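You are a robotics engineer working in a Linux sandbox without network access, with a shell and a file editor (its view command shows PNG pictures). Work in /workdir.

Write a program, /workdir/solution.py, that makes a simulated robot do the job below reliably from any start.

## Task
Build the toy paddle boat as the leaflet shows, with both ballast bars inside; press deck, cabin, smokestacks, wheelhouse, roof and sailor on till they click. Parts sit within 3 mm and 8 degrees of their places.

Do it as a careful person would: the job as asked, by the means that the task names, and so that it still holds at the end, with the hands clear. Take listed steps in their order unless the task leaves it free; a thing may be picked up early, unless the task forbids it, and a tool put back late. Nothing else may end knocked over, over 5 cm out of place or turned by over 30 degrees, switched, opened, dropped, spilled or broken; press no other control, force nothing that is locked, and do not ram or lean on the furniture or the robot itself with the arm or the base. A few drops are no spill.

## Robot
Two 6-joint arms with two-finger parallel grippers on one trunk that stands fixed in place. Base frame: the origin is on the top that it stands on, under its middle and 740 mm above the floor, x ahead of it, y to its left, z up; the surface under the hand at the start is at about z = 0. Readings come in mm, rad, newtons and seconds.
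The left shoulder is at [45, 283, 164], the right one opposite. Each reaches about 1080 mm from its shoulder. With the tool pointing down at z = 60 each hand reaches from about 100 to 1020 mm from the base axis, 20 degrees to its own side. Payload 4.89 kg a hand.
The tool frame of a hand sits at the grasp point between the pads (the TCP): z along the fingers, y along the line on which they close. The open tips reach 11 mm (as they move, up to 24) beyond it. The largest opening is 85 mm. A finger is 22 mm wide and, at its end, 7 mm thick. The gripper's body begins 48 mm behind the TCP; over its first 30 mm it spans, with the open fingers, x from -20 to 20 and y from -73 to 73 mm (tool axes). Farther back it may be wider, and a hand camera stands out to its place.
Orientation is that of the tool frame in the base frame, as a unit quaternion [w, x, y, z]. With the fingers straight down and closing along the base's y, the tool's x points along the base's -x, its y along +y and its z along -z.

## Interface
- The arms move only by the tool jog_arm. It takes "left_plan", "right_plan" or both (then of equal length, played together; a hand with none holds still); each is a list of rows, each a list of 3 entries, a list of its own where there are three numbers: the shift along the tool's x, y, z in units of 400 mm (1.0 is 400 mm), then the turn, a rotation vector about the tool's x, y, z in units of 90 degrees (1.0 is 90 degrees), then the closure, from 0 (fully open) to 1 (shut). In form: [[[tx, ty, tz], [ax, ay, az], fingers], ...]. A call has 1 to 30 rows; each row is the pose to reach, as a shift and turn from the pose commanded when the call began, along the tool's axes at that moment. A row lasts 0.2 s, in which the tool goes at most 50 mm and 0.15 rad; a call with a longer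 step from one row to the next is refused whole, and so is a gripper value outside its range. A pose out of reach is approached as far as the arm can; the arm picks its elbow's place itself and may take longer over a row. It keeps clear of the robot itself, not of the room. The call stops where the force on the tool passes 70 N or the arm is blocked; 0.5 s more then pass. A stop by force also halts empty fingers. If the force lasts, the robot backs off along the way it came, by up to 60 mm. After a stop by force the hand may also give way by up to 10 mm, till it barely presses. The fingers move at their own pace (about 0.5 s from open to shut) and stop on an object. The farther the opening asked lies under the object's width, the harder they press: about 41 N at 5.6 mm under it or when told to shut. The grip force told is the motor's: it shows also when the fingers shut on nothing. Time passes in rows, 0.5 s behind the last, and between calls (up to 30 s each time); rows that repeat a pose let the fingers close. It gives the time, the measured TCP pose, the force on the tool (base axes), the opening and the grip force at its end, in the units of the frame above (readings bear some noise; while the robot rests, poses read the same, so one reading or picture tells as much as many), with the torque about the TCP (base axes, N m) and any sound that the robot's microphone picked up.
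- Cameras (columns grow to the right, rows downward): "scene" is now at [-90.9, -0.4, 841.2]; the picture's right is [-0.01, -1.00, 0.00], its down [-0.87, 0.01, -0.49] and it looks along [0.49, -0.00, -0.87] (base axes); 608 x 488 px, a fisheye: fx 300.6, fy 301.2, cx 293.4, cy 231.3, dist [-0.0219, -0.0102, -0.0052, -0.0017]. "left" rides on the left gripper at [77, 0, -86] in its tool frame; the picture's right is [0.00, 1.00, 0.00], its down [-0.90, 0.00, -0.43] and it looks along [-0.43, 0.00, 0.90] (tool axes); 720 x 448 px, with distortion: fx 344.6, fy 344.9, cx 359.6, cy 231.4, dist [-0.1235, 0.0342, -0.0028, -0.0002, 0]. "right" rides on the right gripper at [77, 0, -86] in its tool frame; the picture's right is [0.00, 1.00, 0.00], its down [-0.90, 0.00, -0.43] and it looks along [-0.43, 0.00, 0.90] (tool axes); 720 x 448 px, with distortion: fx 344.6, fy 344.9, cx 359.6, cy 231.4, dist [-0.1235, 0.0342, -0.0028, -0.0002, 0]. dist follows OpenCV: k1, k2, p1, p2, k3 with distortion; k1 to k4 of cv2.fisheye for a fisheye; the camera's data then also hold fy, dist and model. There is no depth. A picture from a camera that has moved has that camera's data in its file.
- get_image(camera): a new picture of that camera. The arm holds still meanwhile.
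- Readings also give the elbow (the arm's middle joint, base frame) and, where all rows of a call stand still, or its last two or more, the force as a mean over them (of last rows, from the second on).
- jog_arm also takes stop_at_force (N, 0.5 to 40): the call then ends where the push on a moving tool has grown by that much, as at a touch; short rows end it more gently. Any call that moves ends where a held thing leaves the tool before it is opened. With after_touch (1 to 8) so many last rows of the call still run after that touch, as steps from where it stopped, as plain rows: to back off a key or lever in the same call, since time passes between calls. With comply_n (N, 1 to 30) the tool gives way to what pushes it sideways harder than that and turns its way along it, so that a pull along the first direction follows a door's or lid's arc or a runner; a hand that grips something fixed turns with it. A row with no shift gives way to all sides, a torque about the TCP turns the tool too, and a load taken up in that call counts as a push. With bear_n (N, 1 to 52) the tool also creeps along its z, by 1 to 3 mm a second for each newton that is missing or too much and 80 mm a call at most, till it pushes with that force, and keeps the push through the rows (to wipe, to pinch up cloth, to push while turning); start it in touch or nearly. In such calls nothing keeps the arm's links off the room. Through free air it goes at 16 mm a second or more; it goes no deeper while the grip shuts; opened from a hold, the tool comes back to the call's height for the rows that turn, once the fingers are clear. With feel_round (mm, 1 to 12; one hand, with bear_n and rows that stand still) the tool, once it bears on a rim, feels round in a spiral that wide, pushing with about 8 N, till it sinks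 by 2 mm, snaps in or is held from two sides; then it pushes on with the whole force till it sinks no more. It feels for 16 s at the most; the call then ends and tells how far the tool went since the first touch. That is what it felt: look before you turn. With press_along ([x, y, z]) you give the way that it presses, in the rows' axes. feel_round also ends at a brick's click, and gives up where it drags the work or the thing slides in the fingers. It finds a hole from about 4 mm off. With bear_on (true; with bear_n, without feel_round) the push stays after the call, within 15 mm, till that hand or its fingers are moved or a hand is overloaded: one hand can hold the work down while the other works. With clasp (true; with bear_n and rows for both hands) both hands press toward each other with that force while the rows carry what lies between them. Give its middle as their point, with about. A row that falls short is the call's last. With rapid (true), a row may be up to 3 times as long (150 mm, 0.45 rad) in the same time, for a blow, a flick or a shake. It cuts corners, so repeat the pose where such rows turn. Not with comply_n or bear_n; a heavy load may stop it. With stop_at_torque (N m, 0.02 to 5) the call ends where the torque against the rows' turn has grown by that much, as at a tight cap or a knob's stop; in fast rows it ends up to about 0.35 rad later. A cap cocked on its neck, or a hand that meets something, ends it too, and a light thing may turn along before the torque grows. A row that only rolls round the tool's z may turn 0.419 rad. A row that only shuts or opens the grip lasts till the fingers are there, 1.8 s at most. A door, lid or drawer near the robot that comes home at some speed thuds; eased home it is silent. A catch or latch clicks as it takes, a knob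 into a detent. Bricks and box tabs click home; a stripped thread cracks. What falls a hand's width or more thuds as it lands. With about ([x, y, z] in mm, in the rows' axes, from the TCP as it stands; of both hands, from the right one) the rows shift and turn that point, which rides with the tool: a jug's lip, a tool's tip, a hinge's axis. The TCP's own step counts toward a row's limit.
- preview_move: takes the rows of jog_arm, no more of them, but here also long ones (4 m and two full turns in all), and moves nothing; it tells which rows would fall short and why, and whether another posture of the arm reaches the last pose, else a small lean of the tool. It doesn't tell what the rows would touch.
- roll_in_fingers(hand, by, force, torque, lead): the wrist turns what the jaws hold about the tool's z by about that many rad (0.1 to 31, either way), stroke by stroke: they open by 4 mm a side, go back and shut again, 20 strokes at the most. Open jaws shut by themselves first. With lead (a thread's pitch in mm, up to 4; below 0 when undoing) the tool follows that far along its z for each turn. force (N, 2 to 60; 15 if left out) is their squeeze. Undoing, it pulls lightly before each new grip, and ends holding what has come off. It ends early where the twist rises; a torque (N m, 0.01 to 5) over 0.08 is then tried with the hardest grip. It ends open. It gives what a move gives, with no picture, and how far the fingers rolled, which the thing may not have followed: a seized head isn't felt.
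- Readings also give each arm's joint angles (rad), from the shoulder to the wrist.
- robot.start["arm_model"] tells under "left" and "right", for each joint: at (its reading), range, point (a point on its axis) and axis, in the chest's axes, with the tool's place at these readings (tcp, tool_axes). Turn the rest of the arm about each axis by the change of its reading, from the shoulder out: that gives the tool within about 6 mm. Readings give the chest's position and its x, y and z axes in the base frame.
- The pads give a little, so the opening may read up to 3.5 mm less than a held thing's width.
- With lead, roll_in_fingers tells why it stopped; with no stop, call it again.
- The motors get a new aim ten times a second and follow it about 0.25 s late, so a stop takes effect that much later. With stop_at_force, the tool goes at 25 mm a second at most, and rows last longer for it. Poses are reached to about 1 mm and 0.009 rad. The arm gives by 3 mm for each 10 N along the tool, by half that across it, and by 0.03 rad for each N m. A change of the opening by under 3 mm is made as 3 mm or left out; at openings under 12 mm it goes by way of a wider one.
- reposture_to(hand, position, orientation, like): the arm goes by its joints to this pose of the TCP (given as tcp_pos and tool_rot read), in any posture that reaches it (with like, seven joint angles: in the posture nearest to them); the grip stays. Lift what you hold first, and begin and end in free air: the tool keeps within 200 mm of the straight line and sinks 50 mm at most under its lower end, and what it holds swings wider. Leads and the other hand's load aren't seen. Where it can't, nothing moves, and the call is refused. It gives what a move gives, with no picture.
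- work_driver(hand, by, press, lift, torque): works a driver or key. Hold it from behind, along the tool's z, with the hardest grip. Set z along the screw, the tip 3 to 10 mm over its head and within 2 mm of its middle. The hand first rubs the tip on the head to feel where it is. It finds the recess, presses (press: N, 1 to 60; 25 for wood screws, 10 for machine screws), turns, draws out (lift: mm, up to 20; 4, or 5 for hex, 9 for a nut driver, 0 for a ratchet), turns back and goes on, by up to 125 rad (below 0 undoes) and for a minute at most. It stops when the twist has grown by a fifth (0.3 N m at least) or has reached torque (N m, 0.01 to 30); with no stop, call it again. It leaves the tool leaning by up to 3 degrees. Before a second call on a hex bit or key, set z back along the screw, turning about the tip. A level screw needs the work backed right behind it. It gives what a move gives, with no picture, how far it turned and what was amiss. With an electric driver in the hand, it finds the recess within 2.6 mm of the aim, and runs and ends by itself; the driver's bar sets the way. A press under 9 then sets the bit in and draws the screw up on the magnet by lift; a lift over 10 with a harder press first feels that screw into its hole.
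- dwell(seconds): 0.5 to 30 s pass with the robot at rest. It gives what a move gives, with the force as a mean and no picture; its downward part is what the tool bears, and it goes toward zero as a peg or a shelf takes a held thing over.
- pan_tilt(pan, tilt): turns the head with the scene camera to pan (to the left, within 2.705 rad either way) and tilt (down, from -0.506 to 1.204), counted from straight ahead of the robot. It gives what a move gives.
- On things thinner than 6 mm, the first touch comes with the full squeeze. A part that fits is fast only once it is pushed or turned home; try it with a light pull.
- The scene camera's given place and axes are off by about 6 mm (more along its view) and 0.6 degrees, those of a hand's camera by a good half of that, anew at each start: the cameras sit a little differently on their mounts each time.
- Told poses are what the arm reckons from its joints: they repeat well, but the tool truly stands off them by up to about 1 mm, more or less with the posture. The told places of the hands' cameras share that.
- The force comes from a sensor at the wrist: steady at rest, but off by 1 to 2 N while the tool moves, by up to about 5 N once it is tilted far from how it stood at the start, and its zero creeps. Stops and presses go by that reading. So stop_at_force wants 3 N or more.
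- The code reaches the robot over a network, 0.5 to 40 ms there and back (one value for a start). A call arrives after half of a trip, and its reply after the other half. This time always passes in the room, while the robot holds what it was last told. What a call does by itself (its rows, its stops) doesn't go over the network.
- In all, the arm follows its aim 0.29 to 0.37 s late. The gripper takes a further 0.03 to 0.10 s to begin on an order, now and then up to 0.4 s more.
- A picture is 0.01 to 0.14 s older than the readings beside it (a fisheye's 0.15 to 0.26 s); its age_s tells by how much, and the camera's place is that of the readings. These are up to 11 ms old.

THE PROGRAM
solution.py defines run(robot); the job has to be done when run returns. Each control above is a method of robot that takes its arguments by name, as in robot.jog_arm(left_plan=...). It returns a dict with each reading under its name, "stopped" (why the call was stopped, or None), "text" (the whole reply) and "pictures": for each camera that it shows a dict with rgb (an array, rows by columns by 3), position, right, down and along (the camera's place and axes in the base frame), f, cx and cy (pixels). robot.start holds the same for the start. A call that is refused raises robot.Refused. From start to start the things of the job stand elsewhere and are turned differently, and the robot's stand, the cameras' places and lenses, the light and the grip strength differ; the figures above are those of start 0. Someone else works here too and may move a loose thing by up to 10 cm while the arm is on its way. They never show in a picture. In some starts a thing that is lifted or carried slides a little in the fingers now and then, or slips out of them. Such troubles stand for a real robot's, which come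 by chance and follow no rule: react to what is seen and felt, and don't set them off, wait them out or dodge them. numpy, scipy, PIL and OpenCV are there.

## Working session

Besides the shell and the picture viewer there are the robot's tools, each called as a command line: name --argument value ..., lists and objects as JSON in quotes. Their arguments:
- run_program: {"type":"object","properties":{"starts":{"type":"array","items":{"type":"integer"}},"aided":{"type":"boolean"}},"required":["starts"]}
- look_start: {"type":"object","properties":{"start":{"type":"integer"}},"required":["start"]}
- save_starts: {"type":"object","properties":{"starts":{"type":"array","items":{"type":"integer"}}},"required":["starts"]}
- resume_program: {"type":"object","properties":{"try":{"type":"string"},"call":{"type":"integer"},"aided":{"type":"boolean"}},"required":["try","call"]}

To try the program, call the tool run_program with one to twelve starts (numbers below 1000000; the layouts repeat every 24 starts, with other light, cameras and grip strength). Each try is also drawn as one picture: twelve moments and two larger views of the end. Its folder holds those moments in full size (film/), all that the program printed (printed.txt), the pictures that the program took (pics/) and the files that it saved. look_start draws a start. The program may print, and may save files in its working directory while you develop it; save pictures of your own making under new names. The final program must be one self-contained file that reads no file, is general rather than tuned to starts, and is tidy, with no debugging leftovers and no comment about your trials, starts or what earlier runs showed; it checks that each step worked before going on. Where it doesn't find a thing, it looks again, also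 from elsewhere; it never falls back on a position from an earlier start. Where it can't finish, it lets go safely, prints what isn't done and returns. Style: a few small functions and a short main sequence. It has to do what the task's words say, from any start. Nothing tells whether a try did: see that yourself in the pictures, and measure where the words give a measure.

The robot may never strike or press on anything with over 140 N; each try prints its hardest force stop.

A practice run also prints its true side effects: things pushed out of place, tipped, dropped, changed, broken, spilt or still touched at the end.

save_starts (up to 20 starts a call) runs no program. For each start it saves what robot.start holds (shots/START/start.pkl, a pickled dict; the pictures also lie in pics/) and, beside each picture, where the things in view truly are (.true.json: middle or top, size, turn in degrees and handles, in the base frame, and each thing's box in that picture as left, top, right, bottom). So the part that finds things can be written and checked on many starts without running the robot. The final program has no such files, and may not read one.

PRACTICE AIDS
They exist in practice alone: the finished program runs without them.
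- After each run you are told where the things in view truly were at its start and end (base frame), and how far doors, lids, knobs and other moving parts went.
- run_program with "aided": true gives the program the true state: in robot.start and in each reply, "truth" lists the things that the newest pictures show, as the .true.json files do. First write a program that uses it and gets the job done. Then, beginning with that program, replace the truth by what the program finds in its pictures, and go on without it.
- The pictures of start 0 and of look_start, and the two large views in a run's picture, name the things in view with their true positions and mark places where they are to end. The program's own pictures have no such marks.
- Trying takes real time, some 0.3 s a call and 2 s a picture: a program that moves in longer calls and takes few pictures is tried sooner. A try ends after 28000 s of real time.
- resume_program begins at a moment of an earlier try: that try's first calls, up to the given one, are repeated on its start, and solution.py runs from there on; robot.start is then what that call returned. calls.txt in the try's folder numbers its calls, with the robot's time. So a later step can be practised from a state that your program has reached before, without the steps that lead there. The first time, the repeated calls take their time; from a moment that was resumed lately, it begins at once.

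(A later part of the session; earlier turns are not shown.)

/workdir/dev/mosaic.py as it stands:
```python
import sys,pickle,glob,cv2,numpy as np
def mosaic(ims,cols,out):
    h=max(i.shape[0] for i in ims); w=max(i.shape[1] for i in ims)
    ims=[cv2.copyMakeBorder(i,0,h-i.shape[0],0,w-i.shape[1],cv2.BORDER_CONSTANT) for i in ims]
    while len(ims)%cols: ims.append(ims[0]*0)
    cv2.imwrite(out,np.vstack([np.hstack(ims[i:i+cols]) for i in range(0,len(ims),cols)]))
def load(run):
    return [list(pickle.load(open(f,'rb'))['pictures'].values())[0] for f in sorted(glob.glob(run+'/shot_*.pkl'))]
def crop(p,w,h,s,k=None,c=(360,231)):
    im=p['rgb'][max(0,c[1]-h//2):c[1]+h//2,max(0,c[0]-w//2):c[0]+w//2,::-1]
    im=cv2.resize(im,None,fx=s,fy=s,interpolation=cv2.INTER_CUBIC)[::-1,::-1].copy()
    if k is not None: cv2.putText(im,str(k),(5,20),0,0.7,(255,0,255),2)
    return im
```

View /workdir/v/a.png

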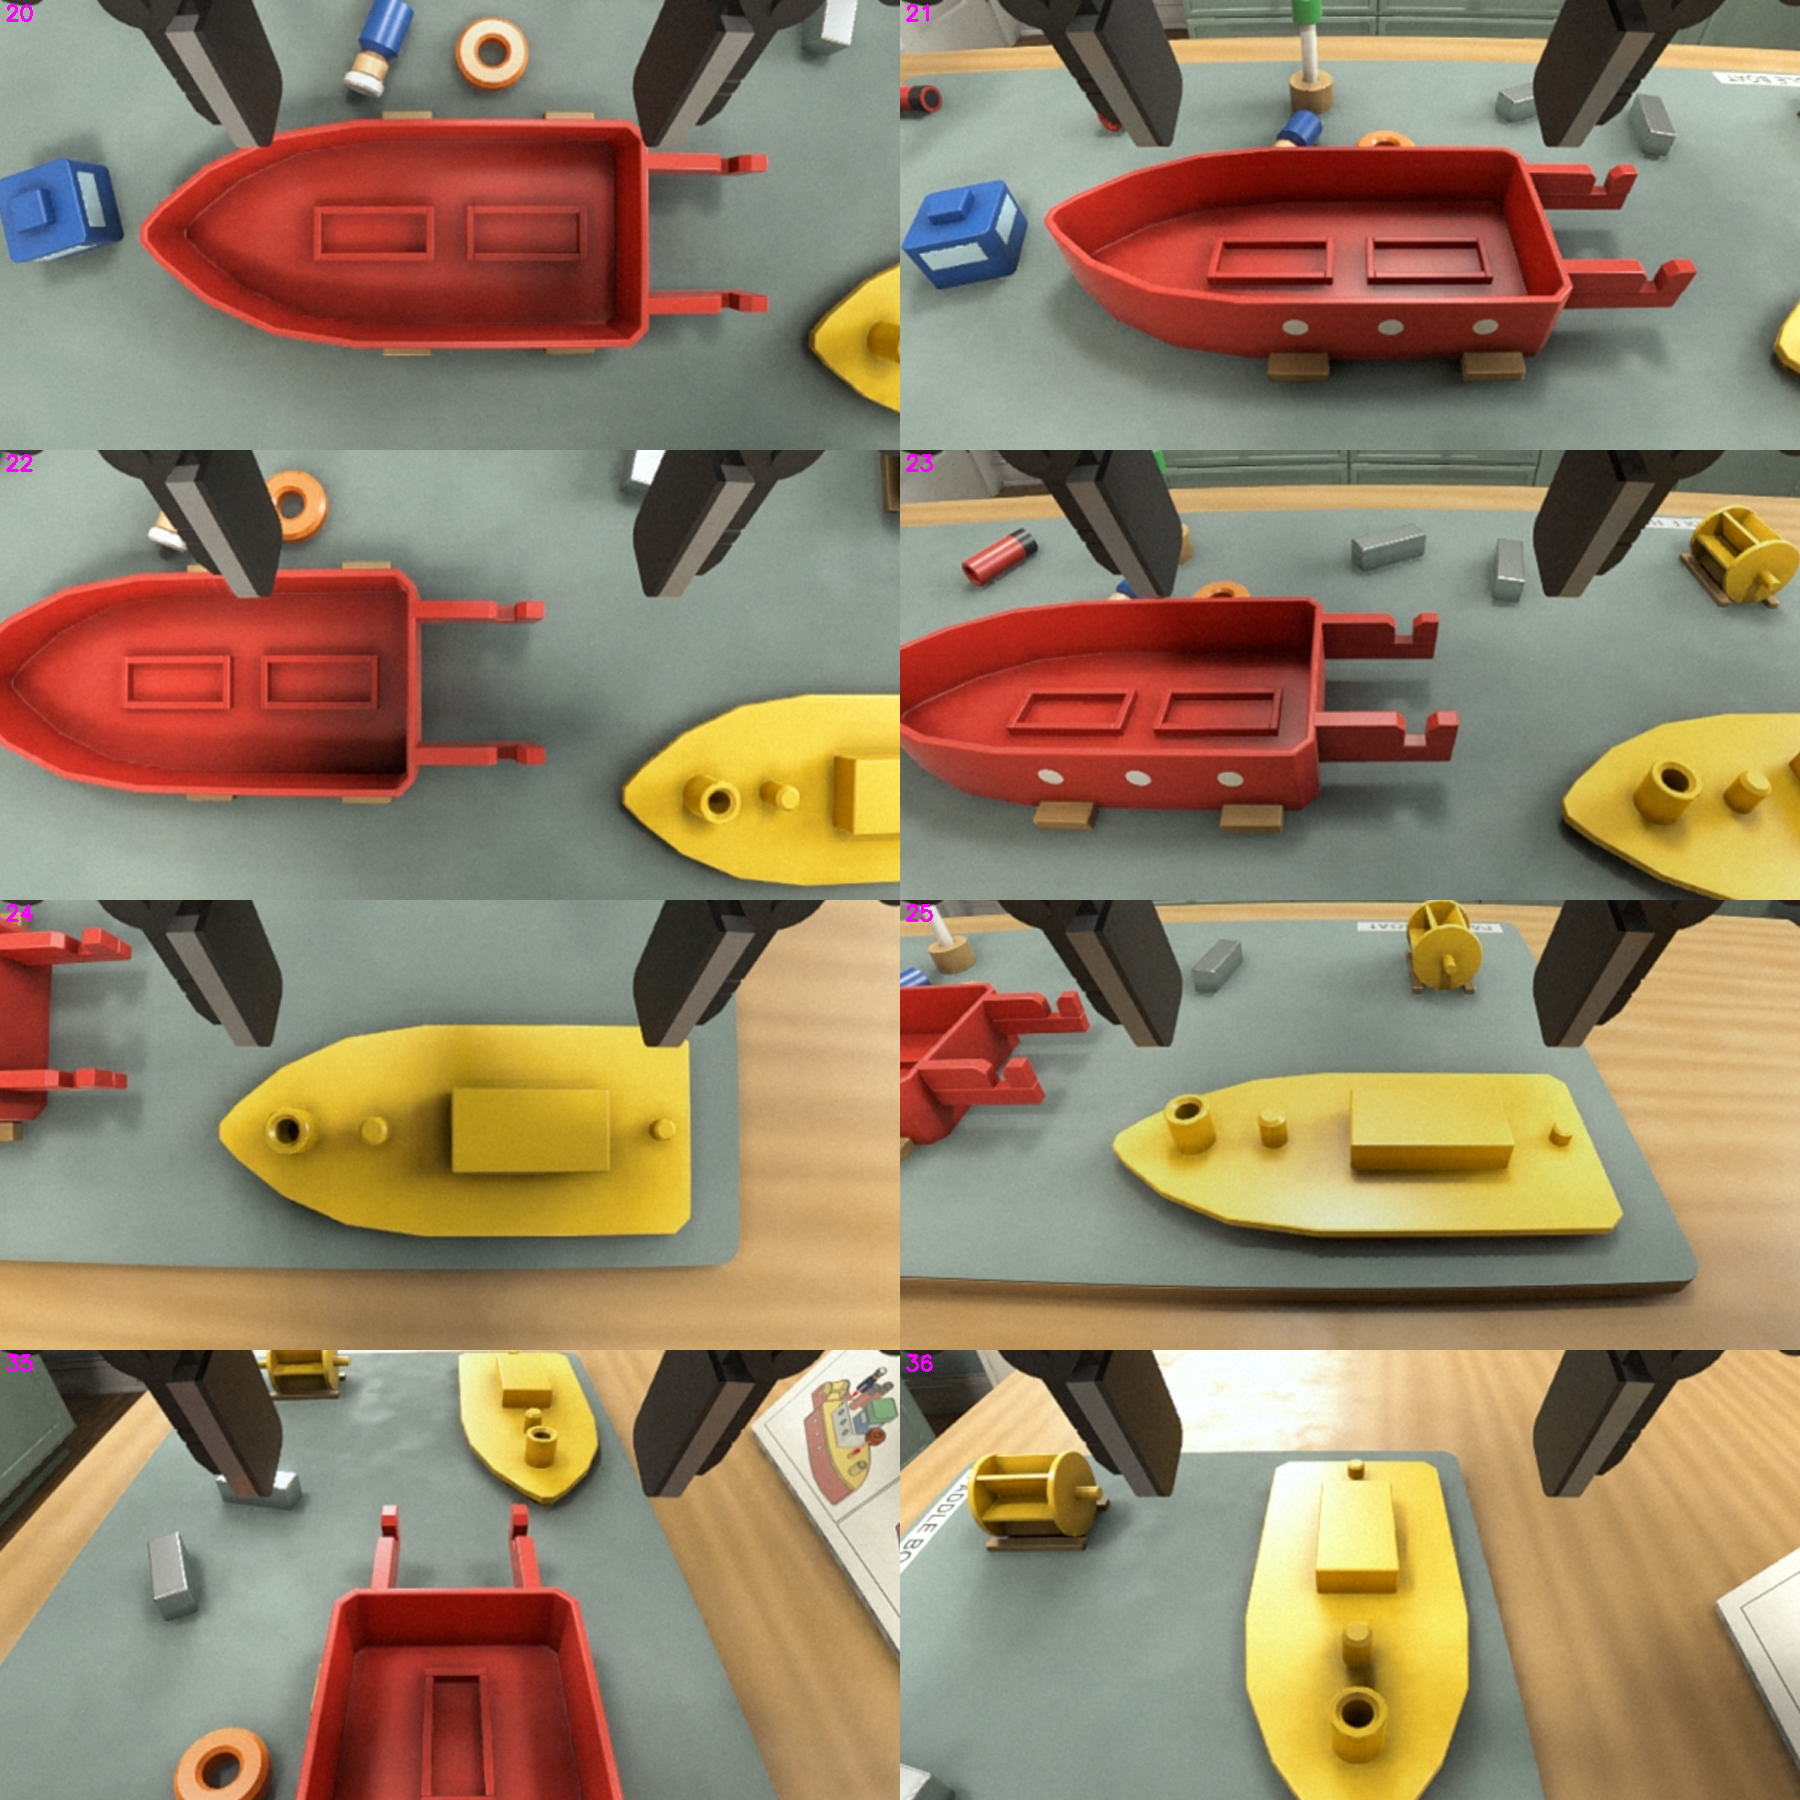

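View /workdir/v/b.png

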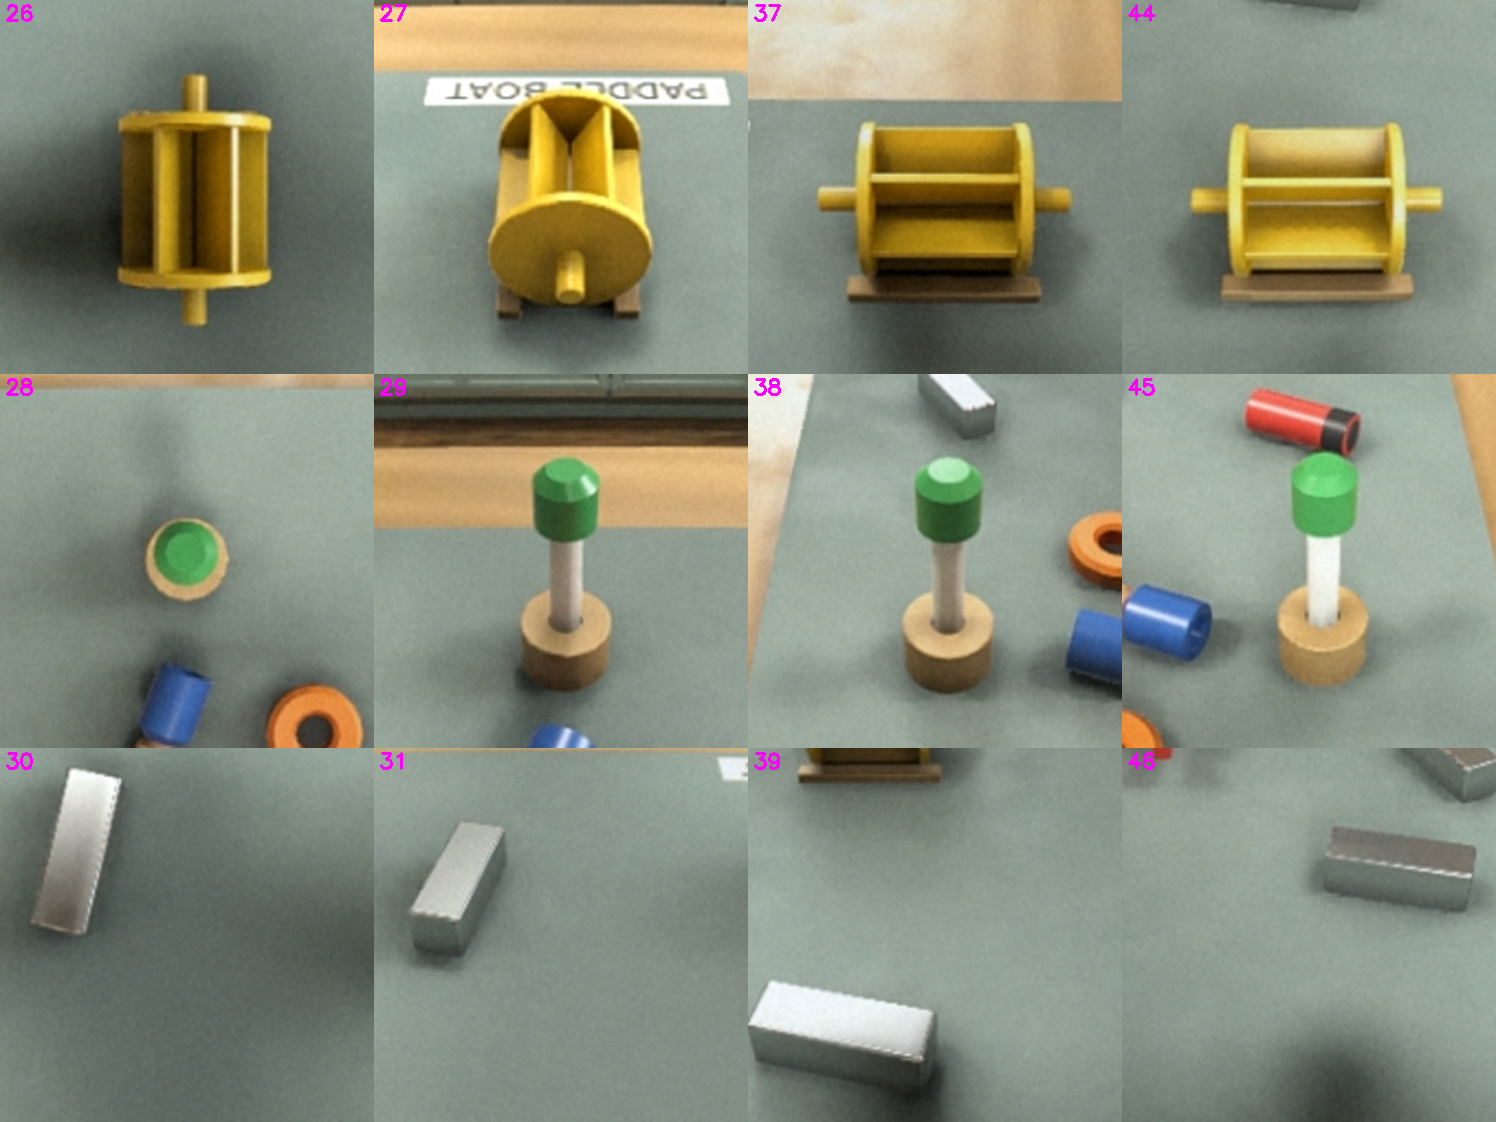

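```bash
cd /workdir
cat > dev/ba.py <<'E'
import sys; sys.path.insert(0,'/workdir/dev')
from base import *; from mosaic import *
from scipy.optimize import least_squares
def camR(p):
    R=np.array([p['right'],p['down'],p['along']]).T
    u,_,v=np.linalg.svd(R); return u@v
def K(p): return np.array([[p['f'],0,p['cx']],[0,p['fy'],p['cy']],[0,0,1]])
def corr(p,x):
    R=camR(p); return np.array(p['position'])+R@x[:3], R@Rot.from_rotvec(x[3:6]/1000).as_matrix()
def ba(P):
    sift=cv2.SIFT_create(contrastThreshold=0.012)
    F=[]
    for p in P:
        g=cv2.cvtColor(p['rgb'],cv2.COLOR_RGB2GRAY)
        m=np.ones(g.shape,np.uint8); m[265:,:270]=0; m[265:,450:]=0; m[400:]=0
        k,d=sift.detectAndCompute(g,m)
        u=cv2.undistortPoints(np.array([a.pt for a in k])[:,None],K(p),np.array(p['dist']))[:,0]
        F.append((np.c_[u,np.ones(len(u))],d))
    M=[]
    for i in range(len(P)):
        for j in range(i):
            if np.linalg.norm(P[i]['position']-P[j]['position'])<20: continue
            for a,b in cv2.BFMatcher().knnMatch(F[i][1],F[j][1],k=2):
                if a.distance<0.7*b.distance: M.append((i,j,F[i][0][a.queryIdx],F[j][0][a.trainIdx]))
    I=np.array([m[0] for m in M]);J=np.array([m[1] for m in M]);A=np.array([m[2] for m in M]);B=np.array([m[3] for m in M])
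    def res(x,keep):
        C=[corr(p,x) for p in P]; c=np.array([a for a,_ in C]); R=np.array([b for _,b in C])
        a=np.einsum('nij,nj->ni',R[I],A); b=np.einsum('nij,nj->ni',R[J],B); t=c[J]-c[I]
        e=np.sum(np.cross(a,b)*t,1)/np.sqrt((np.cross(a,t)**2).sum(1)+(np.cross(b,t)**2).sum(1))*344
        return e[keep]
    x=np.zeros(6); keep=np.ones(len(M),bool)
    for th in (15,4,2):
        keep=abs(res(x,slice(None)))<th
        x=least_squares(res,x,args=(keep,),loss='cauchy',f_scale=th/4).x
    print(len(M),keep.sum(),x,np.median(abs(res(x,keep))))
    return x
if __name__=='__main__':
    P=load('/workdir/runs/006_start19')
    ba(P[:16]); ba(P[20:])
    print(P[0]['position'],P[0]['right'])
E
python3 dev/ba.py
```

```text
1389 304 [ 1.56  0.84 -4.61 -7.41 -5.21 -0.57] 0.23822571151889016
5499 1057 [ 1.32  1.06  1.16 -9.1   3.56 -1.3 ] 0.29485143550171067
[515.6 202.9 202.2] [0. 1. 0.]
```

```bash
cd /workdir; cat > dev/ortho.py <<'E'
import sys; sys.path.insert(0,'/workdir/dev')
from ba import *
XL=np.array([1.56,0.84,-4.61,-7.41,-5.21,-0.57]); XR=np.array([1.32,1.06,1.16,-9.1,3.56,-1.3])
def ortho(p,x,o,ux,uy,xr,yr,s=6,grid=10):
    c,R=corr(p,x)
    gx,gy=np.meshgrid(np.arange(xr[0],xr[1],1/s),np.arange(yr[1],yr[0],-1/s))
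    X=np.array(o)+gx[...,None]*np.array(ux)+gy[...,None]*np.array(uy)
    uv=cv2.projectPoints(((X-c)@R).reshape(-1,3),np.zeros(3),np.zeros(3),K(p),np.array(p['dist']))[0].reshape(*gx.shape,2).astype(np.float32)
    im=cv2.remap(p['rgb'][:,:,::-1],uv,None,cv2.INTER_CUBIC); ov=im.copy()
    for a in range(int(np.ceil(xr[0]/grid))*grid,int(xr[1]),grid):
        u=int((a-xr[0])*s); cv2.line(ov,(u,0),(u,5000),(255,255,255),1); cv2.putText(im,str(a),(u-12,12),0,0.4,(255,255,0),1)
    for a in range(int(np.ceil(yr[0]/grid))*grid,int(yr[1]),grid):
        u=int((yr[1]-a)*s); cv2.line(ov,(0,u),(5000,u),(255,255,255),1); cv2.putText(im,str(a),(0,u+4),0,0.4,(255,255,0),1)
    return cv2.addWeighted(im,0.75,ov,0.25,0)
if __name__=='__main__':
    P=load('/workdir/runs/006_start19')
    a=ortho(P[20],XR,(560,-89,41),(0,1,0),(-1,0,0),(-120,120),(-45,45))
    b=ortho(P[20],XR,(560,-89,15),(0,1,0),(-1,0,0),(-120,120),(-45,45))
    c=ortho(P[24],XR,(515,-329,18),(0,1,0),(-1,0,0),(-120,120),(-45,45))
    d=ortho(P[23],XR,(560-28,-89,9),(0,1,0),(0,0,1),(-120,0),(-5,45))
    e=ortho(P[25],XR,(515,-329,9),(0,1,0),(0,0,1),(-20,100),(-5,45))
    mosaic([a,b,c,np.hstack([d,e])],1,'/workdir/v/a.png')
E
python3 dev/ortho.py
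```

```text
(no output)
```

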